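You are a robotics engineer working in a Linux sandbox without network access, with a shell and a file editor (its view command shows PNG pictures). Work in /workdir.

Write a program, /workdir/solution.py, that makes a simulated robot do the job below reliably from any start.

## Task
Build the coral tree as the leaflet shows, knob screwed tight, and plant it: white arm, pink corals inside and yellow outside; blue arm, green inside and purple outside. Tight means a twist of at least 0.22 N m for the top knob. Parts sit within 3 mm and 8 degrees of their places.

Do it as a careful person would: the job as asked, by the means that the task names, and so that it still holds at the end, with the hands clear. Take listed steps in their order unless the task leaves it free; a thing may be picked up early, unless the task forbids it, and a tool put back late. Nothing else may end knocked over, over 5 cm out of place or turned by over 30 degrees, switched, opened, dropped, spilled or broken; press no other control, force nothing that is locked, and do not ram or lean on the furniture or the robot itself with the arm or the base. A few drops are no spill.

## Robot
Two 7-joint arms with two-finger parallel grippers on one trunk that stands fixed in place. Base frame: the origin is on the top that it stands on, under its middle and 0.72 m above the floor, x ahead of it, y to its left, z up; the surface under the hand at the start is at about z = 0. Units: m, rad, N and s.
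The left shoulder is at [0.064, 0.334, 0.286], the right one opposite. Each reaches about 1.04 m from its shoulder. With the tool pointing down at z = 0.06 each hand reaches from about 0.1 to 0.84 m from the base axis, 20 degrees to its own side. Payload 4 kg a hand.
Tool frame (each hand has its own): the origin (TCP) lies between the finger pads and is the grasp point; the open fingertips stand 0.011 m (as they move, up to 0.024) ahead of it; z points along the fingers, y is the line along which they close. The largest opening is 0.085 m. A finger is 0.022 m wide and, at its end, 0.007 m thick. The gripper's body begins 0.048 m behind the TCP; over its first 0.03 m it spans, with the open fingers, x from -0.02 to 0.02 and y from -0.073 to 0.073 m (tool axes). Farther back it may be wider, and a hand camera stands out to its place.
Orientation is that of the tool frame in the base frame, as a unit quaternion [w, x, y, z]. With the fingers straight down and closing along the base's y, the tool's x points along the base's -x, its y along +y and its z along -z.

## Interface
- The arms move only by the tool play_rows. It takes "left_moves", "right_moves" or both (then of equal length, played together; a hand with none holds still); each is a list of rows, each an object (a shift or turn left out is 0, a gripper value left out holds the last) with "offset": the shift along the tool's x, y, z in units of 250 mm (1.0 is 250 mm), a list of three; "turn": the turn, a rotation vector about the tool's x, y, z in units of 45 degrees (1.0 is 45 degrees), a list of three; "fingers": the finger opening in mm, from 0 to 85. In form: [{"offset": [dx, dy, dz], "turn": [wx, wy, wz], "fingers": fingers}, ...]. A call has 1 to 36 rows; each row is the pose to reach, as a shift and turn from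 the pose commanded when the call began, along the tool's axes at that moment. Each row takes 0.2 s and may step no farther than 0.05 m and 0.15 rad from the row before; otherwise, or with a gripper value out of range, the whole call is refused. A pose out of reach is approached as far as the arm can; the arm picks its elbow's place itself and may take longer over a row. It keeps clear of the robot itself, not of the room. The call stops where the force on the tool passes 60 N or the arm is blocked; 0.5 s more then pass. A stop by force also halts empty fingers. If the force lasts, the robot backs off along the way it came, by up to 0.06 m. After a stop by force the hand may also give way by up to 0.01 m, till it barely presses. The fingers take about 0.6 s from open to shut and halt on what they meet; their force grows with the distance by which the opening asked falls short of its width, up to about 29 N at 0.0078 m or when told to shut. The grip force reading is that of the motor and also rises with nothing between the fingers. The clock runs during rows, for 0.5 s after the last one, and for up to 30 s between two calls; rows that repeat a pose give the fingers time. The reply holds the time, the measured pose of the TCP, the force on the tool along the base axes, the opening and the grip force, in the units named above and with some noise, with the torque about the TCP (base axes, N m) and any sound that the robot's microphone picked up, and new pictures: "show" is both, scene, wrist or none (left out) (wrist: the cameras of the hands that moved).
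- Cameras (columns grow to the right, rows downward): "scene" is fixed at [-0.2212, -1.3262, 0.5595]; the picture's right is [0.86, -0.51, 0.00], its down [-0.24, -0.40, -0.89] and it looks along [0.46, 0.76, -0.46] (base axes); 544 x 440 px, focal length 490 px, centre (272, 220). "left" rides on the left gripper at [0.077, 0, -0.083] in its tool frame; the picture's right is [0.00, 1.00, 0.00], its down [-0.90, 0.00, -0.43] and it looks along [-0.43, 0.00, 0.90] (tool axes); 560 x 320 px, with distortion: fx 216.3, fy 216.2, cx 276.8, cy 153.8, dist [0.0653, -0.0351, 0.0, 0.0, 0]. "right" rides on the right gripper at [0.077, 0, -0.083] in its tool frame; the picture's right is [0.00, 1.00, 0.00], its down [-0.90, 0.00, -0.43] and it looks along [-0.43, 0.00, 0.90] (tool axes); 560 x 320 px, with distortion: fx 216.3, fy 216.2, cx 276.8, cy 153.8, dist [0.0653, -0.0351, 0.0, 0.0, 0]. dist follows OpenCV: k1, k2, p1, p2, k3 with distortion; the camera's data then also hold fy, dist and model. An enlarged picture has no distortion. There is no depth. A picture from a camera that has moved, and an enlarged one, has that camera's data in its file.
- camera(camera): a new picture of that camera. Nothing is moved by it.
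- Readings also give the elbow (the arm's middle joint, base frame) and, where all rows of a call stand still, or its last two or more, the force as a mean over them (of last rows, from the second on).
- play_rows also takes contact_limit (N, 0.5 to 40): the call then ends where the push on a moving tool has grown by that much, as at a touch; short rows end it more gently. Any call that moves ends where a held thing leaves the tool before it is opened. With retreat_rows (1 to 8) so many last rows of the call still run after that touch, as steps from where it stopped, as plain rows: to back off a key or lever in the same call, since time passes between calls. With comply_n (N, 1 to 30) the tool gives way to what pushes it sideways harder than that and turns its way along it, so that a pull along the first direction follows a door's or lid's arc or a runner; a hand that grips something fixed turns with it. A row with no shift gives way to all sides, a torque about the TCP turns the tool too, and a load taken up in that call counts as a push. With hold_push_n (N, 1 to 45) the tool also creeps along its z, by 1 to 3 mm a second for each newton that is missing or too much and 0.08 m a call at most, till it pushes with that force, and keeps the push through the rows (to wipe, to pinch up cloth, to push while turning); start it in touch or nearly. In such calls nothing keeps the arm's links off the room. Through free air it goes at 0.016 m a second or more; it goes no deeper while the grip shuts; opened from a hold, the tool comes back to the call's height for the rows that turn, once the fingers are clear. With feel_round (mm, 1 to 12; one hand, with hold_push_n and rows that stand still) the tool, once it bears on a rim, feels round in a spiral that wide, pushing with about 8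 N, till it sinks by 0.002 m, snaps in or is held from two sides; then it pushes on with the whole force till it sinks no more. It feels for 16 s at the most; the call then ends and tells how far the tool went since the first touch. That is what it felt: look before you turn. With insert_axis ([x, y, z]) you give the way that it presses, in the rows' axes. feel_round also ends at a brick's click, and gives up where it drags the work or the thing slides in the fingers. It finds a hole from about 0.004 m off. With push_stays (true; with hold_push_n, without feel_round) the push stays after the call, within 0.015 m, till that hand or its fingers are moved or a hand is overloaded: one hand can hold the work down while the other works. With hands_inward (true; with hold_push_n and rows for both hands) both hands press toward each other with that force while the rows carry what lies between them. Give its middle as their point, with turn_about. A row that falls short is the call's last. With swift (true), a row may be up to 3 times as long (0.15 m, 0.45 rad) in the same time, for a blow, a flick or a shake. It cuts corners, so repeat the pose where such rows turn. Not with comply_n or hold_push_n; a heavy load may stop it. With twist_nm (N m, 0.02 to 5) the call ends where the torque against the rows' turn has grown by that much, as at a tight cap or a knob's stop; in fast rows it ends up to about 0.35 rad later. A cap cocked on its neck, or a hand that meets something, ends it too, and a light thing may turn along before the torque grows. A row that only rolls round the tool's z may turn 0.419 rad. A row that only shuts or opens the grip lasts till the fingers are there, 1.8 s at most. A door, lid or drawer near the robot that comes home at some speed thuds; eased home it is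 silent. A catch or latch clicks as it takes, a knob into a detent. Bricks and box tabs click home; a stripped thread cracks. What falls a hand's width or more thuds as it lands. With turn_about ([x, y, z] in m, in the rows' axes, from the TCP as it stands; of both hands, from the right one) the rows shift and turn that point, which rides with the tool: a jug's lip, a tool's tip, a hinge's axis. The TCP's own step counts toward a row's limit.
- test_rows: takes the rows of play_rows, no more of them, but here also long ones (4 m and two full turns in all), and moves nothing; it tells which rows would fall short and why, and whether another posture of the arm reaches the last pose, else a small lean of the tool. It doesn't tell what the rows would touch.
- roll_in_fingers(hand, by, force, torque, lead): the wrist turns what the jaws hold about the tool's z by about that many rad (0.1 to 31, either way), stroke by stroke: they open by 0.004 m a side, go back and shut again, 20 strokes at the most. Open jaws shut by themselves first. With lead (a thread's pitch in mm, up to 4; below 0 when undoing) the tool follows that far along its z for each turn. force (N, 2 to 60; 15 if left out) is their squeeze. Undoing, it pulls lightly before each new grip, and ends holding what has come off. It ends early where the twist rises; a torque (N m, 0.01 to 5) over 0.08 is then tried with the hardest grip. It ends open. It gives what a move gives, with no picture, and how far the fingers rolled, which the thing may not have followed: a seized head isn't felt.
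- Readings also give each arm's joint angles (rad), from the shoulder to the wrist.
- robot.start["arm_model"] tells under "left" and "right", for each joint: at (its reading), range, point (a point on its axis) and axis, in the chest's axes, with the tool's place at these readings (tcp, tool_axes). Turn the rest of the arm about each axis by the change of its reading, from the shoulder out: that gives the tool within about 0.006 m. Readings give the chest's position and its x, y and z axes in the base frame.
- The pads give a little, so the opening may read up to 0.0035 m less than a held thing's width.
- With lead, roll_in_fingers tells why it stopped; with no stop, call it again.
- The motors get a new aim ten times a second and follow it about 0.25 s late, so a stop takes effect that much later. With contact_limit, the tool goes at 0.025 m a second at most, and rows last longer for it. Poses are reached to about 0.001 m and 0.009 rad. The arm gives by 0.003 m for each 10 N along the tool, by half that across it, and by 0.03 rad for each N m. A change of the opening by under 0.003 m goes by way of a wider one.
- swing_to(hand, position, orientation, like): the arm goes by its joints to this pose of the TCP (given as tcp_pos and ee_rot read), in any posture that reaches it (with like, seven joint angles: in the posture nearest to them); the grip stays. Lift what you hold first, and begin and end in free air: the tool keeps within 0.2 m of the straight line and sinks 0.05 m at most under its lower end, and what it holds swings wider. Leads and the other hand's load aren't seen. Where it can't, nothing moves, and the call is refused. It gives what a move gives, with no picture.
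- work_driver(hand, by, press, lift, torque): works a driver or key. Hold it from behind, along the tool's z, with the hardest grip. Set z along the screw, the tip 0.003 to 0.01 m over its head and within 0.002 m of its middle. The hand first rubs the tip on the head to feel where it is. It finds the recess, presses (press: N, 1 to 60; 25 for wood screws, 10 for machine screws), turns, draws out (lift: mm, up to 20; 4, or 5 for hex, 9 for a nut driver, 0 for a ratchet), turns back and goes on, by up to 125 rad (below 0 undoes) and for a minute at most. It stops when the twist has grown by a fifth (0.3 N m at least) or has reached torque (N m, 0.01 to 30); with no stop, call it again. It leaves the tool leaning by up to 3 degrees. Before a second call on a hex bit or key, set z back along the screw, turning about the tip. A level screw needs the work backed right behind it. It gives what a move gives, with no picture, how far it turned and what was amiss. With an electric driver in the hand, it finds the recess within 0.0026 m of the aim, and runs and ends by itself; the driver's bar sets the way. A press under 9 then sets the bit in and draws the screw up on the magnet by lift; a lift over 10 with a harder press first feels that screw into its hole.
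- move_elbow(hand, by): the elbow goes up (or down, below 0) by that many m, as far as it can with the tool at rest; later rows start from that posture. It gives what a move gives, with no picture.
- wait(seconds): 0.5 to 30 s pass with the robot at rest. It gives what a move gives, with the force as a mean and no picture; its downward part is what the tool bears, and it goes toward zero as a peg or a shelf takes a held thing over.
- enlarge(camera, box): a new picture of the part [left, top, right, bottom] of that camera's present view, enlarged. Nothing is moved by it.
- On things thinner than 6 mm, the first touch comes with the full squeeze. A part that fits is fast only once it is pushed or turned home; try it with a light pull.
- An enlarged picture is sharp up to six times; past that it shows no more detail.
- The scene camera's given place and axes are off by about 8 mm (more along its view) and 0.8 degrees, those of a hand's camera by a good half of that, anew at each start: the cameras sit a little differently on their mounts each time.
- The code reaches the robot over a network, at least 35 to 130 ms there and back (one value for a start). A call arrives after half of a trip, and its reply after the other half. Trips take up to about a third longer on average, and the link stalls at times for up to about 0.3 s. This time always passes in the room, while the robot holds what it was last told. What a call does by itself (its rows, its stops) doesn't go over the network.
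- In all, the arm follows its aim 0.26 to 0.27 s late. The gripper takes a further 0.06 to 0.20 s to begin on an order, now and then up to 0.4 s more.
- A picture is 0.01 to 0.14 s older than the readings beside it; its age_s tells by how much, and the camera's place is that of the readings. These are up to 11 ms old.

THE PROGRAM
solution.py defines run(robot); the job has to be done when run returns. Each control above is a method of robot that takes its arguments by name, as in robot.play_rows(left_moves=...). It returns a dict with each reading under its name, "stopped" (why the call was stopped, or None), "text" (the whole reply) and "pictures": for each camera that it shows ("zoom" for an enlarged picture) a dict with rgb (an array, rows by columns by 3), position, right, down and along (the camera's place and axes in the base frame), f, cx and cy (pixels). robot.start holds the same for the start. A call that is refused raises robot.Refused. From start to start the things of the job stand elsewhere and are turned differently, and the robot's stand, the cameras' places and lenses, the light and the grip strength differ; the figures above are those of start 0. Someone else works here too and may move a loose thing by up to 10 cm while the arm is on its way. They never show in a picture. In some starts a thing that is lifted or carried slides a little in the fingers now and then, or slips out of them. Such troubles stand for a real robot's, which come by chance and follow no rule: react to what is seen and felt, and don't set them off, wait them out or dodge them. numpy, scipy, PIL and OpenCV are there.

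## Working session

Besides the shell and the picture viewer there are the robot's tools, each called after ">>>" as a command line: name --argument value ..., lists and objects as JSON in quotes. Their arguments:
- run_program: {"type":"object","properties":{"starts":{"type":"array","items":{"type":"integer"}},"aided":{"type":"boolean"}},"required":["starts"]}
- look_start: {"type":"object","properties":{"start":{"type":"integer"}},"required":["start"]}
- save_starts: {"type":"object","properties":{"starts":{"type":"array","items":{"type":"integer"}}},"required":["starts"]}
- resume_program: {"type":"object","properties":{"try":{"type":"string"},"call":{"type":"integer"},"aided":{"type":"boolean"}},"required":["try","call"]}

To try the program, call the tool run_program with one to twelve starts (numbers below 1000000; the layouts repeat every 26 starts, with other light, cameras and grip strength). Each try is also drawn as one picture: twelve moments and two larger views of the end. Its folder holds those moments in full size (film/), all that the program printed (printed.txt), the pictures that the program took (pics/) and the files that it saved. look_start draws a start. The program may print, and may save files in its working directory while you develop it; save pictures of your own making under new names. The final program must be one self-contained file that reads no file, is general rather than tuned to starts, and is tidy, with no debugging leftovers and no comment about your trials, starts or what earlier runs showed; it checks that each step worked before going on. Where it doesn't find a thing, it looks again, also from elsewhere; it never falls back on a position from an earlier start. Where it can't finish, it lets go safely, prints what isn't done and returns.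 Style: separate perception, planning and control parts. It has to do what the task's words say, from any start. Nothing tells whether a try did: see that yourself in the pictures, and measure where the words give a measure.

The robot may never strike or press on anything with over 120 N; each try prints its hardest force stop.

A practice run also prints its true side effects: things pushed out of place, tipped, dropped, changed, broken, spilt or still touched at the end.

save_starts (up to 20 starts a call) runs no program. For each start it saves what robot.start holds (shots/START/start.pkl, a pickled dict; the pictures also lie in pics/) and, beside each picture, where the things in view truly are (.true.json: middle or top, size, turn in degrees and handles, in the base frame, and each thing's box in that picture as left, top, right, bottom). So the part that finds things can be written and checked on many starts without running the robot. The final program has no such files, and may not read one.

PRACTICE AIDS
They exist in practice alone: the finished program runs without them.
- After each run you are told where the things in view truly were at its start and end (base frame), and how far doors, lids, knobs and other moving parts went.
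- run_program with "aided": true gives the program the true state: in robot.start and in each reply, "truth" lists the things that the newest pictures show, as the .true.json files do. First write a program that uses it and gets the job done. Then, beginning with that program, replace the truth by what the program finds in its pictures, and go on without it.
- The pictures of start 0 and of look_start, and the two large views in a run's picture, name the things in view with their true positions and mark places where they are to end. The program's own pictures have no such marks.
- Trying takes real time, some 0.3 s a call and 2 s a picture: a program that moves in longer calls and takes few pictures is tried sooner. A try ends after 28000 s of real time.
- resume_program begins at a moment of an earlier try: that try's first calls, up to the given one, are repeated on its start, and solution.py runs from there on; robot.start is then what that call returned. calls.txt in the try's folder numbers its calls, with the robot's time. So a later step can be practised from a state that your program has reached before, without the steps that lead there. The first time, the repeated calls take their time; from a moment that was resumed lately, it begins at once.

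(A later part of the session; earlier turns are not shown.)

```bash
cd /workdir && cat src/4_scene.py
```

```text
def find_leaflet(views, stand):
    """The middle of the leaflet's foot. It leans back behind the stand, where the views agree on its print."""
    across, up = np.meshgrid(np.arange(-0.36, 0.36, 0.003), np.arange(0.01, 0.14, 0.003))
    face = np.dstack([up * math.cos(LEAFLET_SLOPE), across, up * math.sin(LEAFLET_SLOPE)])
    prints = [(view.cue("white", 1.5) - view.cue("white", 6)) * ~view.mask(view.hand_solids) for view in views]
    window = np.ones(round(LEAFLET_WIDTH / 0.003))
    best = (-math.inf, None)
    for x, yaw in itertools.product(np.arange(0.07, 0.34, 0.005), np.arange(-12, 13, 2) * DEGREE):
        foot = on_table(stand[0, 3] + x, stand[1, 3], yaw)
        pixels = [view.project(apply(foot, face)) for view in views]
        patches = np.array([sample(image, at) * view.contains(at) for view, image, at in zip(views, prints, pixels)])
        agreement = (patches.sum(0) ** 2 - (patches ** 2).sum(0)).sum(0)
        score = np.convolve(agreement, window, "same")
        if score.max() > best[0]:
            best = (score.max(), foot @ shift(y=across[0, score > 0.98 * score.max()].mean() if score.max() > 0 else 0))
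    return best[1]


def leaning_wall(foot, width):
    """A thick wall that rises from the y axis of this frame and leans back toward its x, like a leaflet."""
    run = UNKNOWN_HEIGHT / math.tan(LEAFLET_SLOPE)
    face = block((0, 0.15), (-width / 2, width / 2), (0, UNKNOWN_HEIGHT / math.sin(LEAFLET_SLOPE)))
    back = block((run, 1.0), (-width / 2, width / 2), (0, UNKNOWN_HEIGHT))
    return [face.moved(foot @ turn(Y * (np.pi / 2 - LEAFLET_SLOPE))), back.moved(foot)]


LANDMARKS = (STAND, BLUE_ARM, WHITE_ARM, TAG, KNOB, TRAY)
UNKNOWN_HEIGHT = 0.3        # what stands on parts of the table that have not been looked at may be this tall
SURROUNDINGS = [block((-1, 1), (-2, 2), (-0.1, 0)), block((0.72, 1), (-2, 2), (0, 1.5))]    # table, and beyond it


@dataclass(eq=False)
class Thing:
    kind: Kind
    pose: np.ndarray
    base: "Thing" = None        # what it sits on, if not on the table
    state: str = "loose"        # or "held", "lost" or "fitted"

    @property
    def stands(self):
        """Whether it rests at a known place."""
        return self.state in ("loose", "fitted") and (self.base is None or self.base.stands)

    @property
    def is_toppled(self):
        return bool(self.pose[2, 2] < 0.7)

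    @property
    def root(self):
        """The lowest thing of the stack that it belongs to."""
        return self.base.root if self.base else self

    @property
    def solids(self):
        return [solid.moved(self.pose) for solid in self.kind.solids]

    @property
    def middle(self):
        return apply(self.pose, self.kind.middle)

    def lies_under(self, point):
        body = self.solids[0]
        return body.low[2] < point[2] and body.gap(np.r_[point[:2], body.high[2]]) < 0.001

    def lose(self):
        self.state, self.base = "lost", None


class Scene:
    """What is known of the things on the table."""

    def __init__(self, fixtures):
        self.things = []
        self.fixtures = fixtures
        self.leaflet = []
        self.span = ()          # the stretch of y in which the table is known to hold nothing but the kit
        self.unknown = [block((-0.3, 1), (-2, 2), (0, UNKNOWN_HEIGHT))]

    def all(self, kind, state=None):
        return [thing for thing in self.things if thing.kind is kind and state in (None, thing.state)]

    def missing(self):
        return [kind for kind in dict.fromkeys(KIT) if len(self.all(kind)) < KIT.count(kind)]

    def lost(self):
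        return [thing for thing in self.things if thing.state == "lost"]

    def standing(self, without=()):
        return [thing for thing in self.things if thing.stands and thing not in without]

    def lying_about(self, without=()):
        """The parts that lie on the table by themselves."""
        return [thing for thing in self.standing(without) if thing.base is None and thing.kind not in (STAND, TRAY)]

    def obstacles(self, without=()):
        solids = SURROUNDINGS + TRUNK + self.leaflet + self.unknown
        for thing in self.standing(without):
            solids += [solid.grown(0.002) for solid in thing.solids] if thing in self.lying_about() else thing.solids
        return solids

    def blockers(self, thing=None, level=0.0):
        """What may hide the thing, or anything that rests at that level, from a camera."""
        floor = (thing.solids[0].low[2] if thing else level) + 0.003
        others = [other for other in self.things if other is not thing and (other.stands or other.state == "held")]
        solids = self.fixtures + self.leaflet + [solid for other in others for solid in other.solids]
        return [solid for solid in solids if solid.high[2] > floor]

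    def move(self, thing, pose):
        """Notes a thing's new pose; what sits on it goes along."""
        change = pose @ inverse(thing.pose)
        thing.pose = pose
        for other in self.things:
            if other.base is thing:
                self.move(other, change @ other.pose)

    @contextmanager
    def supposing(self, poses):
        """For the time being, takes these things to be at those poses."""
        before = {thing: thing.pose for thing in poses}
        for thing in poses:
            thing.pose = poses[thing]
        yield
        for thing in poses:
            thing.pose = before[thing]

    def sight(self, views, thing, spread=0.012, swivel=0.15):
        """The best fit of the thing at or near its noted pose, rated by edges and colour."""
        kind, blockers = thing.kind, self.blockers(thing)
        freedom = PLANAR if kind.fits or thing.is_toppled else SLIDING
        rough = search(views[0], kind, thing.pose, spread, turns_within(kind, swivel * bool(kind.fits)), blockers)
        there, near = (by_colour(refine(views, kind, pose, blockers, None, freedom), kind, blockers)
                       for pose in (thing.pose, rough))
        return near if near.quality > there.quality + 0.1 else there

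    def sight_above(self, views, kind, seat, most):
        """The best fit of the kind in that seat, or straight above it by so much at the most."""
        blockers = self.blockers(level=seat[2, 3])
        fits = [refine(views, close_up(kind), shift(z=height) @ seat, blockers, None, RISING) for height in np.arange(0, most, 0.005)]
        return max((by_colour(seen, close_up(kind), blockers) for seen in fits), key=lambda s: s.quality)

    def update(self, views, thing):
        """Corrects the thing's pose if it shows clearly. Gives whether it shows at all."""
        seen = self.sight(views, thing)
        if seen.quality > 0.6:
            self.move(thing, seen.pose)
        return seen.quality > 0.42 and distance(seen.pose, thing.pose) < 0.003

    def follow(self, view, thing):
        """Leans the thing's pose toward what a glimpse of it shows.

        Gives the shift that is left, which is put down to the arm that looks; or None if the two disagree.
        """
        seen = self.sight([view], thing, 0.008, 0.0)
        if seen.quality > 0.78 and distance(seen.pose, thing.pose) < 0.0045:
            self.move(thing, thing.pose @ twist(0.3 * step_between(thing.pose, seen.pose)))
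            return (seen.pose - thing.pose)[:3, 3]
        agrees = seen.quality > 0.4 and distance(seen.pose, thing.pose) < 0.0025
        return np.zeros(3) if agrees or seen.in_sight < 0.3 else None

    def update_by_hole(self, view, base, place):
        """Shifts the base to where the view shows its hole for a peg. Gives False if the hole is not there."""
        seen = locate(view, peg_hole(base.kind.colour), base.pose @ place, self.blockers(base), 0.01, 0.0)
        if seen.quality > 0.75 and seen.in_sight > 0.6:
            self.move(base.root, frame((seen.pose - base.pose @ place)[:3, 3]) @ base.root.pose)
        return seen.quality > 0.6 or seen.in_sight < 0.6

    def is_at_hand(self, view, thing):
        """Whether the thing lies between the open fingers, as far as the view can tell."""
        seen = locate(view, close_up(thing.kind), thing.pose, self.blockers(thing), 0.003, 0.0)
        return seen.quality > 0.3 or seen.in_sight < 0.25

    def lacks(self, views, coral):
        """Whether the coral's place is in sight and its colour does not show there."""
        shares, weights = crown_shares(views, [coral.pose], self.blockers(coral))
        return weights[0] > 0.01 and shares[0, CORALS.index(coral.kind)] < 0.05

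    def review(self, views):
        """Updates the things that views from above ought to show plainly, and notes those that are gone."""
        for thing in self.standing():
            blockers, least = self.blockers(thing), 0.3 if thing.kind is STAND else 0.5
            plain = [view for view in views if (view.eye - thing.middle)[2] > 0.85 * np.linalg.norm(view.eye - thing.middle)
                     and outline(view, thing.kind, thing.pose, blockers)[3] > least]
            if not (plain and thing.stands):
                continue
            if thing.kind.peg:
                if not thing.base or self.lacks(plain, thing):
                    thing.lose()
            elif thing.base and thing.kind in ARMS:
                self.move(thing, refine(plain, thing.kind, thing.pose, blockers, None, TURNING, (0.007, 0.003, 0.0015)).pose)
            elif not thing.base and not self.update(plain, thing):
                thing.lose()

    def level_at(self, point):
        """The height of the face that a thing with its middle at this point would rest on, or be sunk in."""
        return max([0.0] + [thing.solids[0].high[2] for thing in self.standing()
                            if thing.kind.size[0] > 0.04 and thing.lies_under(point)])

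    def seats(self, kind):
        """The empty seats that a thing of this kind can drop into, each as (base, place, whether it belongs there)."""
        seats = [(base, step.seat, step.kind is kind) for step in STEPS for base in self.all(step.base)
                 if step.kind is kind or kind.peg and step.kind.peg]
        seats += [(tray, hole, False) for tray in self.all(TRAY) for hole in TRAY_HOLES if kind.peg]
        return [(base, place, belongs) for base, place, belongs in seats
                if base.stands and all(distance(base.pose @ place, thing.pose) > 0.004 for thing in self.standing())]

    def candidates(self, views, kind, is_anywhere=False):
        """Sightings of the kind where nothing else is known to be, best first: upright on the table, or anywhere."""
        found = []
        supports = [thing for thing in self.standing() if is_anywhere and thing.kind.size[0] > 0.05]
        for level in {0.0} | {round(thing.solids[0].high[2], 3) for thing in supports}:
            blockers = self.blockers(level=level)
            for rest in rests(kind)[:1 + is_anywhere]:
                for seen in (detect_corals(views, kind, blockers, level) if kind.peg else
                             detect_parts(views, kind, blockers, shift(z=level) @ rest)):
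                    if abs(self.level_at(apply(seen.pose, kind.middle)) - level) < 0.002:
                        found.append(replace(seen, quality=seen.quality * self.plausibility(views, kind, seen.pose)))
        return apart(found, kind)

    def plainest(self, views, kind):
        """The best sighting of the kind in any single view of a camera that is not calibrated yet, or None."""
        def rated(view, seen):
            best = locate_roughly(view, kind, seen.pose, self.blockers(), 0.01)
            return replace(seen, quality=by_colour(best, kind, self.blockers()).quality * min(1.0, best.in_sight / 0.7))

        sightings = [rated(view, seen) for view in views for seen in detect(view, kind, self.blockers(), np.eye(4))]
        return max(sightings, key=lambda s: s.quality, default=None)

    def plausibility(self, views, kind, pose):
        """A factor on the quality of a sighting. The tray is told from other dark boxes by its corals."""
        factor = 1.0 if abs(pose[2, 3]) < 0.001 else 0.85
        if any(thing.kind.colour == kind.colour and thing.lies_under(apply(pose, kind.middle)) for thing in self.standing()):
            factor *= 0.7
        if kind is TRAY:
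            planted = sum(len(self.all(coral, "fitted")) for coral in CORALS)
            factor *= 0.5 + min(0.9, 2 * np.sort(coral_shares(views, pose).max(1))[min(planted, 7):].mean())
        if kind not in LANDMARKS and any(solid.gap(pose[:3, 3]) < 0.01 for solid in self.unknown):
            factor *= 0.7
        return factor

    def settle(self, thing, pose):
        """Notes that a lost thing has been found at this pose."""
        alike = [pose @ turn(Z * by) for by in np.linspace(0, 2 * np.pi, thing.kind.fits or 1, endpoint=False)]
        self.move(thing, min(alike, key=lambda each: angle(each, thing.pose)))
        for base, place, belongs in self.seats(thing.kind):
            off = (base.pose @ place - pose)[:3, 3]
            if pose[2, 2] > 0.99 and math.hypot(*off[:2]) < 0.008 and abs(off[2]) < 0.002 + thing.kind.peg:
                thing.pose, thing.base = base.pose @ place, base
                thing.state = "fitted" if belongs and thing.kind is not KNOB else "loose"
                return
        thing.state = "loose"
        self.fence()

    def discover(self, views, kinds):
        """Adds the things of these kinds that are still missing and show clearly in the views."""
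        for kind in kinds:
            for seen in self.candidates(views, kind) if kind in self.missing() else ():
                if seen.quality > 0.56 and kind in self.missing() and all(
                        distance(seen.pose, twin.pose) > 0.9 * kind.size[1] for twin in self.all(kind)):
                    self.things.append(Thing(kind, seen.pose))

    def read_tray(self, views):
        """Notes which coral stands in which hole of the tray."""
        tray = self.all(TRAY)[0]
        _, kinds = linear_sum_assignment(np.tile(coral_shares(views, tray.pose), 2), maximize=True)
        self.things = [thing for thing in self.things if thing.kind not in CORALS]
        self.things += [Thing(CORALS[k % 4], tray.pose @ hole, tray) for k, hole in zip(kinds, TRAY_HOLES)]

    def calibrate(self, views, is_first=True):
        """Calibrates the camera that took these views on the well-marked things that several of them show.

        The first camera also measures these things; the second one is fitted to that.
        """
        for is_rough in (True, False, False):
            groups = {}
            for thing in self.standing():
                if thing.kind in LANDMARKS:
                    blockers = self.blockers(thing)
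                    group = [locate_roughly(view, thing.kind, thing.pose, blockers, 0.03) if is_rough else
                             self.sight([view], thing, 0.008, 0.1)
                             for view in views if outline(view, thing.kind, thing.pose, blockers)[3] > 0.5]
                    groups[thing] = [seen for seen in group if seen.quality > 0.5]
            groups = {thing: group for thing, group in groups.items() if len(group) > 1}
            if not groups:
                return False
            poses = fit_camera(views[0].camera, list(groups.values()), [thing.pose for thing in groups], not is_first)
            for thing, pose in zip(groups, poses) if is_first else ():
                self.move(thing, pose)
            for view in views:
                view.refresh()
        return True

    def note_leaflet(self, views):
        """Walls in the leaflet, and all that lies farther back than its top edge."""
        foot = find_leaflet(views, self.all(STAND)[0].pose)
        behind = block((foot[0, 3] + 0.18, 2), (-2, 2), (0, UNKNOWN_HEIGHT + 0.03))
        self.leaflet = leaning_wall(foot, LEAFLET_WIDTH + 0.04) + [behind]

    def free_holes(self, tray, coral):
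        others = self.standing([tray, coral])
        return [hole for hole in TRAY_HOLES if all(distance(tray.pose @ hole, other.pose) > 0.03 for other in others)]

    def fence(self):
        """Takes the table between the outermost things of the kit as known, and walls in the rest."""
        ys = [y for thing in self.standing() for solid in thing.solids for y in (solid.low[1], solid.high[1])]
        ys += self.span
        self.span = (min(ys), max(ys))
        self.unknown = (leaning_wall(on_table(0.3, min(ys) - 0.04, -np.pi / 2), 1.2)
                        + leaning_wall(on_table(0.3, max(ys) + 0.04, np.pi / 2), 1.2))


def crown_shares(views, poses, blockers=()):
    """For corals at these poses: how much of each coral's colour shows at their crowns, and how well they are seen."""
    points = np.array([apply(pose, ball((0, 0, 0.02), 0.008)) for pose in poses])
    total, weights = np.zeros((len(points), len(CORALS))), np.full(len(points), 1e-6)
    for view in views:
        pixels, sights = view.project(points), view.eye - points.mean(1)
        weight = (sights[:, 2] / np.linalg.norm(sights, axis=1)) ** 6 * view.contains(pixels).all(1)
        weight *= ~hidden(view.eye, points.mean(1), view.hand_solids + list(blockers), 0.003)
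        total += np.transpose([sample(view.likeness(kind.colour), pixels).mean(1) * weight for kind in CORALS])
        weights += weight
    return total / weights[:, None], weights


def coral_shares(views, tray):
    """For each hole of a tray at that pose, how much of each coral's colour shows above it."""
    return crown_shares(views, tray @ TRAY_HOLES)[0]
```

```bash
cd /workdir && cat src/5_planning.py
```

```text
# ======================================================================================
# Planning
# ======================================================================================

AMPLE = 0.015       # more clearance than this counts for nothing
RELEASE = 0.012     # the fingers open by this much to let go
EASY = 3.5          # a plan that costs less than this is taken without a look at roundabout ones
TILTS = (0, 12, -12, 22, -22, 30, -30, 38, -38, 48, -48, -53, 62, 70, 90, -90)
UPWARD = np.vstack([Z, ring(0.6, 0.8, corners=8), ring(0.98, 0.2, corners=8)])


@dataclass(eq=False)
class Grip:
    tool: np.ndarray        # in the frame of the thing
    width: float
    cost: float
    is_rough: bool = False  # then the thing may turn as the fingers close

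    @property
    def least_width(self):
        return 0.006 if self.is_rough else self.width - 0.0035


@dataclass(eq=False)
class Seat:
    """Where a thing is to go: it fits there in that many turns about z, and sinks by `depth` on the way."""
    place: np.ndarray       # in the frame of the base, if there is one
    turns: int
    depth: float = 0.0
    base: Thing = None
    rest: np.ndarray = field(default_factory=lambda: np.eye(4))

    @property
    def pose(self):
        return self.base.pose @ self.place if self.base else self.place

    @property
    def ways(self):
        return [turn(Z * 2 * np.pi * k / self.turns) @ self.rest for k in range(self.turns)]


@dataclass(eq=False)
class Pick:
    grasp: np.ndarray
    hover: np.ndarray
    opening: float
    cost: float


@dataclass(eq=False)
class Transfer:
    arm: "Arm"
    thing: Thing
    grip: Grip
    pick: Pick
    seat: Seat
    turned: np.ndarray      # the thing's pose in the frame of the seat
    cost: float             # with that of the transfers that have to follow

    @property
    def outcome(self):
        return {self.thing: self.seat.pose @ self.turned}


@lru_cache(None)
def grips(kind):
    """The ways to hold the kind's body between the pads, best first."""
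    found = []
    for yaw in np.arange(0, 360, 15 if kind.is_round else 90):
        length, width = kind.size[:2] if yaw % 180 == 0 else kind.size[1::-1]
        if width > 0.065:
            continue
        pad = np.array(list(itertools.product(np.linspace(-0.011, 0.011, 23), [0], np.linspace(-0.036, 0, 37))))
        for tilt in TILTS:
            axes = pointing_down(0, tilt * DEGREE)
            points = apply(axes, pad + Z * fingertip(width))
            height = kind.grip_floor - points[:, 2].min()
            middle = points[points[:, 2] + height < kind.size[2], 0].mean()
            offsets = (0, 0.03, -0.03, 0.045, -0.045, 0.065, -0.065) if length > 0.1 else (0,)
            if abs(tilt) > 45:      # fit for a thing on its side: the fingertips stay clear of what it lies on
                middle -= math.copysign(max(0, (np.sign(tilt) * (middle - points[:, 0])).max() + 0.0025 - length / 2), tilt)
            for offset in offsets:
                cost = min(abs(tilt) / (60 if kind.size[2] > 0.03 else 32), 2) ** 2 + (5 * offset / length) ** 2
                cost += 0.3 * (kind.peg and tilt > 0)       # the coral then hides its hole from the camera
                found.append(Grip(turn(Z * yaw * DEGREE) @ shift(offset - middle, 0, height) @ axes, width, cost))
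    return sorted(found, key=lambda grip: grip.cost)


def rough_grips(thing):
    """Grips in any turn, square or askew. They serve only to get a thing out of a tight place."""
    points = apply(thing.pose, thing.kind.corners)
    middle = points.mean(0)
    for tilt, yaw in itertools.product(np.array([0, 25, -25, 45, -45, 60]) * DEGREE, np.arange(0, 360, 15) * DEGREE):
        tool = frame(middle) @ pointing_down(yaw, tilt)
        across = (points - middle) @ tool[:3, 1]
        past_middle = (middle[2] - thing.solids[0].low[2] - 0.003 - 0.011 * abs(math.sin(tilt))) / math.cos(tilt)
        tool = tool @ shift(0, (across.min() + across.max()) / 2, past_middle - fingertip(thing.kind.size[1]))
        if np.ptp(across) < 0.072:
            yield Grip(inverse(thing.pose) @ tool, np.ptp(across), 6 + 2 * tilt ** 2, is_rough=True)


def grips_from_above(thing, may_be_rough):
    """Those grips that have the fingers point downward and close on the level, best first."""
    exact = [grip for grip in grips(thing.kind)
             if thing.pose[2] @ grip.tool[:, 2] < -0.25 and abs(thing.pose[2] @ grip.tool[:, 1]) < 0.2]
    return exact + list(rough_grips(thing) if may_be_rough else ())


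def sphere_cloud(solids, margin):
    return np.vstack([solid.spheres() for solid in solids]) + (0, 0, 0, margin)


@lru_cache(None)
def hand_spheres(millimetres):
    return [sphere_cloud(solids, margin)
            for solids, margin in zip(hand_shape(millimetres / 1000), (0.0005, 0.003, 0.007))]


@lru_cache(None)
def load_spheres(kind):
    return sphere_cloud(kind.solids, 0.0)


class Room:
    """Solids to keep clear of. As much as `leeway` of the usual margins may be used up."""

    def __init__(self, solids, leeway):
        self.planes = np.array([solid.planes for solid in solids]).reshape(-1, 10, 4)
        self.low = np.array([solid.low for solid in solids]).reshape(-1, 3)
        self.high = np.array([solid.high for solid in solids]).reshape(-1, 3)
        self.leeway = leeway

    def slack(self, spheres, pose=np.eye(4), margin=0.0):
        """The least gap, beyond the margin, between these spheres and the solids."""
        centres = apply(pose, spheres[:, :3]).astype(np.float32)
        reach = spheres[:, 3].max() + margin + AMPLE
        near = self.planes[((self.low < centres.max(0) + reach) & (self.high > centres.min(0) - reach)).all(1)]
        if not len(near):
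            return AMPLE
        return min(AMPLE, ((near[..., :3] @ centres.T + near[..., 3:]).max(1) - spheres[:, 3]).min() - margin + self.leeway)

    def hand_cost(self, poses, opening, margin=0.0):
        """A cost that rises as the hand comes near anything on its way through the poses; endless if it touches."""
        fingers, *others = hand_spheres(round(opening * 1000))
        least = AMPLE
        for pose in poses:
            least = min([least] + [self.slack(spheres, pose, margin) for spheres in others])
            if least < 0 or self.slack(fingers, pose, margin) < 0:
                return math.inf
        return (1 - least / AMPLE) ** 2

    def lift_cost(self, thing, away):
        """A cost that rises as the thing would graze others when it is lifted in that direction."""
        least = min(self.slack(load_spheres(thing.kind), frame(by * away) @ thing.pose) for by in np.linspace(0.02, 0.08, 5))
        return math.inf if least < -0.006 else max(1.5 - least / 0.001, 0.0)

    def load_passes(self, kind, poses, margin):
        return all(self.slack(load_spheres(kind), pose, margin) >= 0 for pose in poses)

    def links_pass(self, kinematics, joints):
        elbow, wrist, tool = kinematics.forward(joints)
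        centres = np.vstack([np.linspace(elbow, wrist, 9), np.linspace(wrist, apply(tool, -0.19 * Z), 4)])
        return self.slack(np.insert(centres, 3, 0.06, axis=1)) >= 0


def reach_cost(kinematics, poses):
    """The worst strain on the joints on the way through the poses."""
    worst, joints = 0.0, None
    for pose in poses:
        before, joints = joints, kinematics.solve(pose, joints)
        worst = max(worst, kinematics.strain(joints))
        if worst == math.inf:
            break
        if before is not None and abs(joints - before).max() > 0.3:
            worst = math.inf if abs(joints - before).max() > 2 else max(worst, 2.0)
    return worst


def way_cost(arm, room, poses, opening):
    """The cost of a straight way that leads from free air in to the work."""
    cost = reach_cost(arm.kinematics, poses)
    if cost < math.inf:
        cost += room.hand_cost(poses[::-1], opening)
    if cost < math.inf and room.links_pass(arm.kinematics, arm.kinematics.solve(poses[-1])):
        return cost
    return math.inf


def bends(poses):
    """The first and the last of these evenly spaced poses, and those at which their way bends."""
    return [pose for k, pose in enumerate(poses)
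            if k in (0, len(poses) - 1) or not np.allclose(poses[k - 1] + poses[k + 1], 2 * pose)]


def stages(kinematics, first, last):
    """Postures that divide a swing. The robot would take a way of its own for one that strays or sinks far."""
    way = np.array([kinematics.forward(joints)[2][:3, 3] for joints in np.linspace(first, last, 9)])
    stray = np.linalg.norm(way - np.linspace(way[0], way[-1], 9), axis=1).max()
    if stray < 0.15 and way[:, 2].min() > way[[0, -1], 2].min() - 0.03:
        return [np.array(last)]
    middle = np.add(first, last) / 2
    return stages(kinematics, first, middle) + stages(kinematics, middle, last)


def joint_travel(a, b):
    return float(abs(a - b) @ (0.1, 0.1, 0.0, 0.1, 0.05, 0.05, 0.05))


def on_its_side(kind, pose):
    """The pose in which a toppled thing comes to rest when it is let go on the table."""
    return on_table(*pose[:2, 3], math.atan2(pose[1, 2], pose[0, 2]), kind.size[0] / 2) @ turn(Y * np.pi / 2)


def above_seat(pose, seat):
    return shift(z=max(seat.depth + 0.035, 0.06)) @ pose


class Planner:
    def __init__(self, scene, arms):
        self.scene, self.arms = scene, arms
        self.failed = []        # transfers that went wrong; grips like theirs are shunned
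        self.leeway = 0.0       # raised for a transfer that cannot be made with the usual margins

    def room(self, arm, without=()):
        """What this arm has to keep clear of while the other one is parked. The columns have the widest margin."""
        solids = self.scene.obstacles(without) + [each.kinematics.column.grown(-2 * self.leeway) for each in self.arms]
        for other in self.arms:
            if other is not arm:
                pose = self.parking_pose(other)
                solids += other.kinematics.links(other.kinematics.solve(pose)) + [cylinder(0.2, -0.18, 0.02).moved(pose)]
        return Room(solids, self.leeway)

    @staticmethod
    def parking_pose(arm):
        x, y, _ = arm.kinematics.shoulder
        return on_table(x, y, math.copysign(65 * DEGREE, y)) @ shift(0.28, 0, 0.45) @ pointing_down(np.pi)

    def pick(self, arm, room, thing, grip):
        """The best way in to take the thing with this grip, or None."""
        grasp = thing.pose @ grip.tool
        if arm.kinematics.strain(arm.kinematics.solve(grasp)) == math.inf:
            return None
        ways = [(Z, 0.0)] + [(-grasp[:3, 2], 0.5)] * bool(grasp[2, 2] > -0.97 and not thing.base)
        ways = sorted(((away, price + room.lift_cost(thing, away)) for away, price in ways), key=lambda way: way[1])
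        for (away, way_price), (gap, gap_price) in itertools.product(ways, ((0.011, 0.0), (0.007, 0.3), (0.004, 1.0))):
            if way_price == math.inf:
                break
            hover, opening = frame(0.08 * away) @ grasp, min(grip.width + 2 * gap, WIDE_OPEN)
            cost = way_cost(arm, room, straight(hover, grasp), opening)
            if cost < math.inf:
                cost += room.hand_cost([grasp], grip.width) + min(room.hand_cost([shift(z=0.06) @ hover], opening), 1.5)
            if cost < math.inf:
                cost += sum(max(0, 2.5 - 4 * angle(grasp, plan.pick.grasp @ turn(Z * by))) for by in (0, np.pi)
                            for plan in self.failed if plan.thing is thing and distance(grasp, plan.pick.grasp) < 0.02)
                return Pick(grasp, hover, opening, cost + way_price + gap_price)
        return None

    def adjusted_pick(self, plan):
        """The plan's pick for the thing as a close look has shown it, which allows for smaller margins; or None."""
        self.leeway += 0.001
        return self.pick(plan.arm, self.room(plan.arm, [plan.thing]), plan.thing, plan.grip)

    def can_pick(self, thing):
        rooms = {arm: self.room(arm, [thing]) for arm in self.arms}
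        choice = grips_from_above(thing, may_be_rough=True)
        return any(self.pick(arm, rooms[arm], thing, grip) for grip in choice for arm in self.arms)

    def put_cost(self, arm, room, tool, grip, seat):
        if arm.kinematics.strain(arm.kinematics.solve(tool)) == math.inf:
            return math.inf
        return way_cost(arm, room, straight(above_seat(tool, seat), tool), grip.width + RELEASE)

    def put(self, arm, seat):
        """The best turn in which the thing that the arm holds can be put into the seat, or None."""
        room, grip = self.room(arm), Grip(inverse(arm.in_hand), arm.opening, 0.0)
        best, limit = None, math.inf
        for turned in seat.ways:
            tool = seat.pose @ turned @ grip.tool
            cost = self.put_cost(arm, room, tool, grip, seat)
            if cost < limit:
                cost += 2 * joint_travel(arm.joints, arm.kinematics.solve(tool))
            if cost < limit:
                best, limit = turned, cost
        return best

    def transfer(self, thing, seat, limit=math.inf):
        """The best way to bring the thing to the seat with one grip, or None if none costs less than the limit."""
        stays_as_it_lies = seat.base is None and thing.is_toppled == (seat.rest[2, 2] < 0.7)
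        best, choice = None, grips_from_above(thing, may_be_rough=stays_as_it_lies)
        for arm in sorted(self.arms, key=lambda a: a.price):
            room, known = self.room(arm, [thing]), {}
            for grip in choice:
                if arm.price + grip.cost >= limit:
                    break
                if thing.kind is KNOB and seat.base and grip.tool[2, 2] > -0.999:
                    continue
                puts = []
                for turned in seat.ways:
                    tool = seat.pose @ turned @ grip.tool
                    key = (tool + 2).round(4).tobytes()
                    if key not in known:
                        known[key] = self.put_cost(arm, room, tool, grip, seat), arm.kinematics.solve(tool)
                    if arm.price + grip.cost + known[key][0] < limit:
                        puts.append((turned, *known[key]))
                pick = puts and self.pick(arm, room, thing, grip)
                if not pick:
                    continue
                at_pick = arm.kinematics.solve(pick.hover)
                for turned, put_cost, at_put in puts:
                    cost = (arm.price + grip.cost + pick.cost + put_cost
                            + joint_travel(arm.joints, at_pick) + joint_travel(at_pick, at_put))
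                    if cost < limit:
                        best, limit = Transfer(arm, thing, grip, pick, seat, turned, cost), cost
        return best

    def via_free_place(self, thing, then, limit, later=None):
        """The best transfer of the thing to a free place, given the plan that `then(limit)` makes afterwards.

        `later` tells where other things will be by that time.
        """
        best, later = None, later or {}
        for stop in self.free_places(thing, later)[:14] if self.can_pick(thing) else ():
            first = self.transfer(thing, stop, limit - 0.5)
            if first:
                with self.scene.supposing({**later, **first.outcome}):
                    second = then(limit - 0.5 - first.cost)
                if second:
                    first.cost += second.cost + 0.5
                    best, limit = first, first.cost - 0.3
        return best

    def relay(self, thing, seat, limit=math.inf, later=None):
        """The first of two transfers that bring the thing to the seat, or None."""
        return self.via_free_place(thing, lambda rest: self.transfer(thing, seat, rest), limit, later)

    def make_way(self, thing, seat, limit=math.inf):
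        """A transfer of another part that stands in the way, or None."""
        def then(rest):
            return self.transfer(thing, seat, rest) or (rest == math.inf and self.relay(thing, seat))

        def nearness(other):
            return min(distance(other.pose, thing.pose), distance(other.pose, seat.pose))

        parts = [other for other in self.scene.standing([thing]) if other.state == "loose" and other.kind not in (STAND, TRAY)]
        for other in sorted(parts, key=nearness)[:4]:
            with self.scene.supposing({other: shift(z=-1)}):
                helps = then(limit - 1)
            plan = helps and self.via_free_place(other, then, limit)
            if plan:
                return plan
        return None

    def bring_out(self, thing, seat, later):
        """A transfer that lays a toppled thing on a free place, turned so that a hand can stand it up; or None."""
        stops = self.free_places(thing, later)[:14] if thing.is_toppled and self.can_pick(thing) else []
        upright = [stop for stop in stops if stop.rest[2, 2] > 0.7]
        for stop in (replace(stop, turns=1, rest=way) for stop in stops if stop not in upright for way in stop.ways[::3]):
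            plan = self.transfer(thing, stop)
            with self.scene.supposing({**later, thing: on_its_side(thing.kind, stop.pose @ stop.rest)}):
                if plan and any(self.transfer(thing, goal) for goal in [seat] + upright[:3]):
                    return plan
        return None

    def next_transfer(self, things, seat):
        """The first transfer of the best way to get one of the things to the seat, or None."""
        best = None
        for way in (self.transfer, self.relay, self.make_way):
            for thing in things:
                best = way(thing, seat, best.cost if best else math.inf) or best
            if best and best.cost < EASY:
                break
        return best

    def seat(self, step):
        base = self.scene.all(step.base)[0]
        return Seat(step.seat, step.kind.fits or 24, step.depth, base)

    def open_steps(self):
        """The steps that are still to be done, in their order."""
        return [step for step in STEPS if all(distance(thing.pose, self.seat(step).pose) > 0.02
                                              for thing in self.scene.all(step.kind, "fitted"))]

    def plan(self, step):
        """The next transfer toward getting this step done, or None."""
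        for leeway in (0.0, 0.003):
            self.leeway = leeway
            plan = step.kind is WHITE_ARM and self.forestall([each for each in self.open_steps() if each.base is STAND])
            plan = plan or self.next_transfer(self.scene.all(step.kind, "loose"), self.seat(step))
            if plan:
                return plan
        return next(filter(None, self.last_resorts(step)), None)

    def last_resorts(self, step):
        """Transfers that may open a way for the step: its part is brought out, or other corals are planted first."""
        for thing in self.scene.all(step.kind, "loose"):
            yield self.bring_out(thing, self.seat(step), {})
        self.leeway = 0.0
        for other in self.open_steps() if step.kind.peg else ():
            for thing in self.scene.all(other.kind, "loose"):
                yield self.transfer(thing, self.seat(other))

    def forestall(self, steps):
        """A transfer that takes a part out of where the tree will close in on it during these steps, or None."""
        later = {}
        for step in steps:
            seat = self.seat(step)
            thing = next(thing for thing in self.scene.all(step.kind, "loose") if thing not in later)
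            if any(solid.gap(thing.middle) < 0.15 for other in later for solid in Thing(other.kind, later[other]).solids):
                with self.scene.supposing(later):
                    plan = self.transfer(thing, seat, EASY) or self.next_transfer([thing], seat)
                early = (not plan or plan.cost > EASY) and self.relay(thing, seat, plan.cost - 0.5 if plan else math.inf, later)
                early = early or (not plan and self.bring_out(thing, seat, later))
                if early:
                    return early
            later[thing] = seat.pose
        return None

    def free_places(self, thing, later):
        """Seats for a short stop, those with most room and in easy reach first."""
        tray = self.scene.all(TRAY)[0]
        holes = [Seat(hole, 24, thing.kind.peg, tray) for hole in self.scene.free_holes(tray, thing) if thing.kind.peg]
        as_it_lies = frame(-thing.middle * (1, 1, 0) - Z * thing.solids[0].low[2]) @ thing.pose
        ways_up = [np.eye(4)] * (not thing.kind.peg) + [as_it_lies] * thing.is_toppled
        ys = np.arange(self.scene.span[0] + 0.06, self.scene.span[1] - 0.1, 0.02)
        places = np.array(list(itertools.product(np.arange(0.1, 0.5, 0.02), ys, [0.0])))
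        solids = self.scene.obstacles([thing])[1:] + self.scene.fixtures
        solids += [solid for other in later for solid in Thing(other.kind, later[other]).solids]
        room = np.min([solid.gap(places + Z * max(solid.low[2], 0)) for solid in solids], axis=0) - thing.kind.radius
        out = np.min([np.linalg.norm((places - arm.kinematics.shoulder)[:, :2], axis=1) for arm in self.arms], axis=0)
        merit = np.minimum(room, 0.05) + 0.5 * np.minimum(out, 0.3) - 0.03 * np.linalg.norm(places - thing.middle, axis=1)
        chosen = []
        for k in np.argsort(-merit):
            if room[k] > 0.012 and all(np.linalg.norm(places[k] - other) > 0.06 for other in chosen):
                chosen.append(places[k])
        return holes + [Seat(frame(place), 24, rest=rest) for place in chosen for rest in ways_up]

    @staticmethod
    def passage_cost(arm, room, poses, margin=0.0):
        """The cost of taking the hand, as it is and with its load, through these poses."""
        if arm.load and not room.load_passes(arm.load.kind, [pose @ arm.in_hand for pose in poses], margin):
            return math.inf
        return room.hand_cost(poses, arm.opening, margin)

    def climbs(self, arm, room, pose, posture, floor):
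        """Ways up from this pose to open air above the floor, each as its poses and the posture at its top."""
        def cost(way):
            after = frame(0.04 * way) @ rungs[-1]
            joints = arm.kinematics.solve(after, postures[-1])
            if joints is None or not room.links_pass(arm.kinematics, joints):
                return math.inf
            return (arm.kinematics.strain(joints) + 1.5 * (1 - way[2])
                    + min(self.passage_cost(arm, room, straight(rungs[-1], after)[1:]), 5)
                    + self.passage_cost(arm, room, straight(rungs[-1], after)[1:], -0.003)
                    + min(self.passage_cost(arm, room, [after], 0.015), 1))

        rungs, postures = [pose], [posture]
        while rungs[-1][2, 3] < 0.44 and len(rungs) < 14:
            way = Z if cost(Z) < 0.3 else min(UPWARD, key=cost)
            if cost(way) == math.inf:
                break
            rungs.append(frame(0.04 * way) @ rungs[-1])
            postures.append(arm.kinematics.solve(rungs[-1], postures[-1]))
        return [(rungs[:k + 1], postures[k]) for k, rung in enumerate(rungs)
                if posture is not None and (rung[2, 3] > floor or rung is rungs[-1])]

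    def route(self, arm, goal, floor=0.0):
        """The lowest clear way to the goal, or None: poses to climb, postures to swing and poses to sink through."""
        room, kinematics = self.room(arm), arm.kinematics

        @lru_cache(None)
        def is_clear(first, last):
            postures = np.linspace(first, last, 3 + int(abs(np.subtract(last, first)).max() / 0.06))[1:-1]
            return (self.passage_cost(arm, room, [kinematics.forward(joints)[2] for joints in postures], 0.018) < math.inf
                    and all(room.links_pass(kinematics, joints) for joints in postures[::2]))

        ends = [self.climbs(arm, room, *end, floor) for end in ((arm.pose, arm.joints), (goal, kinematics.solve(goal)))]
        pairs = sorted(itertools.product(*ends), key=lambda pair: sum(len(poses) for poses, _ in pair))
        aloft = kinematics.solve(shift(0.38, kinematics.shoulder[1], 0.45) @ pointing_down(np.pi))
        for rolls, ((up, first), (down, last)) in itertools.product(("on the way", "first", "last", "aloft"), pairs):
            at = {"first": first, "last": last, "aloft": aloft}.get(rolls)
            between = [] if at is None else [(*at[:6], first[6]), (*at[:6], last[6])]
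            postures = list(dict.fromkeys([tuple(first), *between, tuple(last)]))
            swings = list(zip(postures, postures[1:]))
            if all(is_clear(*swing) for swing in swings):
                return bends(up), [stage for swing in swings for stage in stages(kinematics, *swing)], bends(down)[::-1]
        return None

    def viewpoint(self, arm, point, away, facing=None, slant=0.0):
        """A pose from which the camera looks down on the point from that far, and its cost; or (None, inf).

        `facing` is the hand's preferred turn about the vertical, `slant` that of the line of sight from it.
        """
        room, solids = self.room(arm), self.scene.blockers()
        solids = [solid for solid in solids if solid.gap(point) > 0.01] + [a.kinematics.column for a in self.arms]
        sights = np.vstack([Z] + [ring(math.sin(a * DEGREE), math.cos(a * DEGREE), corners=8) for a in (14, 28, 42)])
        options = []
        for yaw, tilt in itertools.product(range(0, 360, 30), (25, 5)):
            axes = pointing_down(yaw * DEGREE, tilt * DEGREE)
            askew = 0 if facing is None else 1 - math.cos(yaw * DEGREE - facing)
            for sight in sights:
                pose = frame(point + away * sight) @ axes @ frame(-CAMERA_MOUNT[:3, 3])
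                x, y, z = apply(inverse(pose @ CAMERA_MOUNT), point)
                joints = arm.kinematics.solve(pose)
                strain = arm.kinematics.strain(joints)
                if strain < math.inf and abs(x) < 0.75 * z and -0.45 * z < y < 0.3 * z:
                    cost = 3 * (math.acos(sight[2]) - slant) ** 2 + 2 * (y / z) ** 2 + joint_travel(arm.joints, joints)
                    options.append((cost + strain + askew, pose, joints))
        for cost, pose, joints in sorted(options, key=lambda option: option[0]):
            eye = apply(pose, CAMERA_MOUNT[:3, 3])
            if (self.passage_cost(arm, room, [pose], 0.025) < math.inf and room.links_pass(arm.kinematics, joints)
                    and not hidden(eye, point[None], solids, 0.008)[0]):
                return pose, cost
        return None, math.inf
```

```bash
cd /workdir && cat src/6_control.py
```

```text
# ======================================================================================
# Control
# ======================================================================================

ROW_TIME, MOST_ROWS = 0.2, 36
CAREFUL, CREEPING = 0.025, 0.01     # speeds where a touch is possible, and where it is likely
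SLIDE = 0.012                       # a load may have slid down by this much in the fingers


class Mishap(Exception):
    """Something did not go as planned; the step may be tried again."""


class Arm:
    """One arm with its hand and camera.

    The place that comes with a picture is truer than the joints' reading of the tool, so the poses
    that go in and out are corrected by the difference last seen between the two.
    """

    def __init__(self, robot, side):
        start = robot.start
        self.robot, self.side = robot, side
        self.kinematics = Kinematics(start["arm_model"][side],
                                     frame(start["chest position"], np.transpose(start["chest axes"])))
        self.camera, self.lens = Camera(), start["pictures"][side]
        self.load = self.grip = self.in_hand = None
        self.is_parked = False
        self.bias = np.zeros(6)
        self.read(start)
        self.aim = self.reading

    @property
    def price(self):
        """What it costs to bring this arm to work."""
        return 1.0 * self.is_parked + 1.0 * (not self.camera.is_calibrated)

    @property
    def pose(self):
        return self.biased(self.reading, self.bias)

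    @property
    def is_on_aim(self):
        return distance(self.aim, self.reading) < 0.006 and angle(self.aim, self.reading) < 0.05

    @staticmethod
    def biased(pose, bias):
        return frame(pose[:3, 3] + bias[:3], (turn(bias[3:]) @ pose)[:3, :3])

    def read(self, reply):
        def value(name):
            return np.array(reply[f"{self.side}_{name}"], float)

        self.reading = frame(value("tcp_pos"), Rotation.from_quat(np.roll(value("ee_rot"), -1)).as_matrix())
        self.joints, self.torque, self.opening = value("joint angles"), value("torque"), float(value("opening"))
        if self.load:
            self.load.pose = self.pose @ self.in_hand
        return reply["stopped"]

    def check_grip(self, stopped):
        """Notes the load as lost if the fingers close on nothing."""
        if self.load and (self.opening < self.grip.least_width - 0.0015 or "left the tool" in (stopped or "")):
            thing, self.load = self.load, None
            thing.lose()
            self.set_fingers(self.grip.width + RELEASE)
            raise Mishap(f"the {thing.kind.name} has slipped out of the fingers")

    def play(self, steps, opening=None, **options):
        """Plays rows, each a shift and rotation vector from the present aim. Gives why they stopped, or None."""
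        rows = [{"offset": list(step[:3] / 0.25), "turn": list(step[3:] / (45 * DEGREE))} for step in steps]
        if opening is not None:
            rows = [{**row, "fingers": 1000 * min(opening, WIDE_OPEN)} for row in rows]
        stopped = self.read(self.robot.play_rows(**{self.side + "_moves": rows}, **options))
        done, whole = step_between(self.aim, self.reading), steps[-1]
        weights = whole * (1, 1, 1, 0.01, 0.01, 0.01)
        self.aim = self.aim @ twist(whole * (done @ weights / (whole @ weights + 1e-12) if stopped else 1))
        if not (stopped or self.is_on_aim):
            self.read(self.robot.wait(seconds=1.5))
            stopped = None if self.is_on_aim else "the arm fell short"
        if stopped and "on the row's line" not in stopped:
            self.aim = self.reading
        self.check_grip(stopped)
        return stopped

    def move(self, goal, speed=0.2, **options):
        """Goes straight to the goal and eases in. Gives why it stopped on the way, or None."""
        while True:
            step = step_between(self.aim, self.biased(goal, -self.bias))
            n = math.ceil(max(np.linalg.norm(step[:3]) / (speed * ROW_TIME), np.linalg.norm(step[3:]) / 0.13, 1))
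            shares = np.r_[np.arange(1, n), [n - 0.3] * bool(speed > 0.03), n] / n
            stopped = self.play([step * share for share in shares[:MOST_ROWS]], **options)
            if stopped or len(shares) <= MOST_ROWS:
                return stopped

    def go(self, goal, speed=0.2):
        """A straight move through free air."""
        self.expect_no_stop(self.move(goal, speed))

    def expect_no_stop(self, stopped):
        if stopped:
            self.move(shift(z=0.08) @ self.pose, CAREFUL, contact_limit=5)
            raise Mishap("the arm was stopped on its way")

    def swing(self, posture):
        """Goes to that posture by the joints. Gives whether the robot found a way."""
        aim = self.biased(self.kinematics.forward(posture)[2], -self.bias)
        quaternion = np.roll(Rotation.from_matrix(aim[:3, :3]).as_quat(), 1)
        try:
            stopped = self.read(self.robot.swing_to(hand=self.side, position=list(aim[:3, 3]), orientation=list(quaternion),
                                                    like=list(posture)))
        except self.robot.Refused:
            return False
        self.aim = self.reading if stopped else aim
        self.check_grip(stopped)
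        self.expect_no_stop(stopped)
        return True

    def swing_in_stages(self, first, last):
        """Like swing, but halves a swing that the robot will not make in one."""
        middle = (first + last) / 2
        return self.swing(last) or (abs(last - first).max() > 0.3
                                    and self.swing_in_stages(first, middle) and self.swing_in_stages(middle, last))

    def feel(self):
        """Presses the load on the rim that it has met and feels round for the way in."""
        self.play([np.zeros(6)] * 2, hold_push_n=8, feel_round=4, insert_axis=list(-self.aim[2, :3]))
        self.aim = frame(self.reading[:3, 3], self.aim[:3, :3])

    def insert(self, goal, depth):
        """Lowers the load to the goal, through an opening `depth` above it.

        Gives whether it is in, and whether it had to feel its way, which may drag the work along.
        """
        def gap():
            return self.pose[2, 3] - goal[2, 3]

        home, has_felt = min(0.6 * depth or SLIDE, SLIDE), False
        for _ in range(3):
            for height, speed in ((depth + SLIDE, CAREFUL), (depth - 0.026, CREEPING), (SLIDE, CAREFUL), (0.0003, CREEPING)):
                if 0 < height < gap() and self.move(shift(z=height) @ goal, speed, contact_limit=8):
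                    break
            before = gap()
            if not home < before < depth + SLIDE:
                break
            self.feel()
            goal, has_felt = frame((*self.pose[:2, 3], goal[2, 3]), goal[:3, :3]), True
            if not home < gap() < before - 0.002:
                break
        return gap() < home, has_felt

    def rise(self, by):
        """Goes straight up, gently at first."""
        start = self.biased(self.aim, self.bias)
        self.move(shift(z=0.02) @ start, 0.05)
        self.move(shift(z=max(by, 0.02)) @ start, 0.15)

    def put_down(self):
        """Lowers the load on to whatever is under it and lets go."""
        thing = self.load
        self.move(shift(z=-min(solid.low[2] for solid in thing.solids)) @ self.pose, CAREFUL, contact_limit=3)
        self.load = None
        thing.lose()
        self.set_fingers(self.opening + RELEASE)
        self.rise(0.08)

    def screw_tight(self, torque):
        """Turns what is between the fingers down its thread. Gives whether it then withstands that torque."""
        rolled = 0.0
        for _ in range(8):
            reply = self.robot.roll_in_fingers(hand=self.side, by=31, lead=1000 * THREAD_PITCH, torque=torque)
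            stopped = self.read(reply)
            self.aim, rolled = self.reading, rolled + reply["fingers rolled"]
            if stopped and (self.withstands(torque) or self.withstands(torque)):
                return rolled > 2 * np.pi * 0.6 * THREAD_LENGTH / THREAD_PITCH
        return False

    def withstands(self, torque):
        """Grips hard, turns a little and lets go. Gives whether the twist grew by that torque."""
        opening = self.opening
        self.set_fingers(0.0)
        stopped = self.play([np.r_[0, 0, 0, 0, 0, 0.003 * k] for k in range(1, 25)], twist_nm=torque)
        self.set_fingers(opening)
        return "torque" in (stopped or "")

    def set_fingers(self, opening):
        self.play([np.zeros(6)], opening)

    def photograph(self, points=None):
        """A view, once the arm is at rest, that is enlarged to show these points; without any, the widest view."""
        self.check_grip(self.read(self.robot.wait(seconds=0.5)))
        height, width = self.lens["rgb"].shape[:2]
        size = np.array([width, height])
        low, high = np.zeros(2), size
        if points is not None:
            local = apply(inverse(self.pose @ CAMERA_MOUNT @ twist(self.camera.error)), points)
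            pixels = (self.lens["cx"], self.lens["cy"]) + self.lens["f"] * local[:, :2] / np.maximum(local[:, 2:], 0.01)
            pixels = np.clip(pixels, 0, size)
            half = size * max(min(1.2 * (np.ptp(pixels, axis=0) / size).max(), 1), 0.3) / 2
            middle = np.clip((pixels.min(0) + pixels.max(0)) / 2, half, size - half)
            low, high = middle - half, middle + half
        picture = self.robot.enlarge(camera=self.side, box=[round(edge) for edge in (*low, *high)])["pictures"]["zoom"]
        tool = camera_place(picture) @ inverse(CAMERA_MOUNT)
        self.bias = np.r_[tool[:3, 3] - self.reading[:3, 3], rotation_vector(tool @ inverse(self.reading))]
        fingers, knuckles, _ = hand_shape(self.opening)
        own = [solid.moved(tool) for solid in fingers + knuckles] + self.kinematics.links(self.joints)[:3]
        return View(picture, self.camera, tool, own)
```

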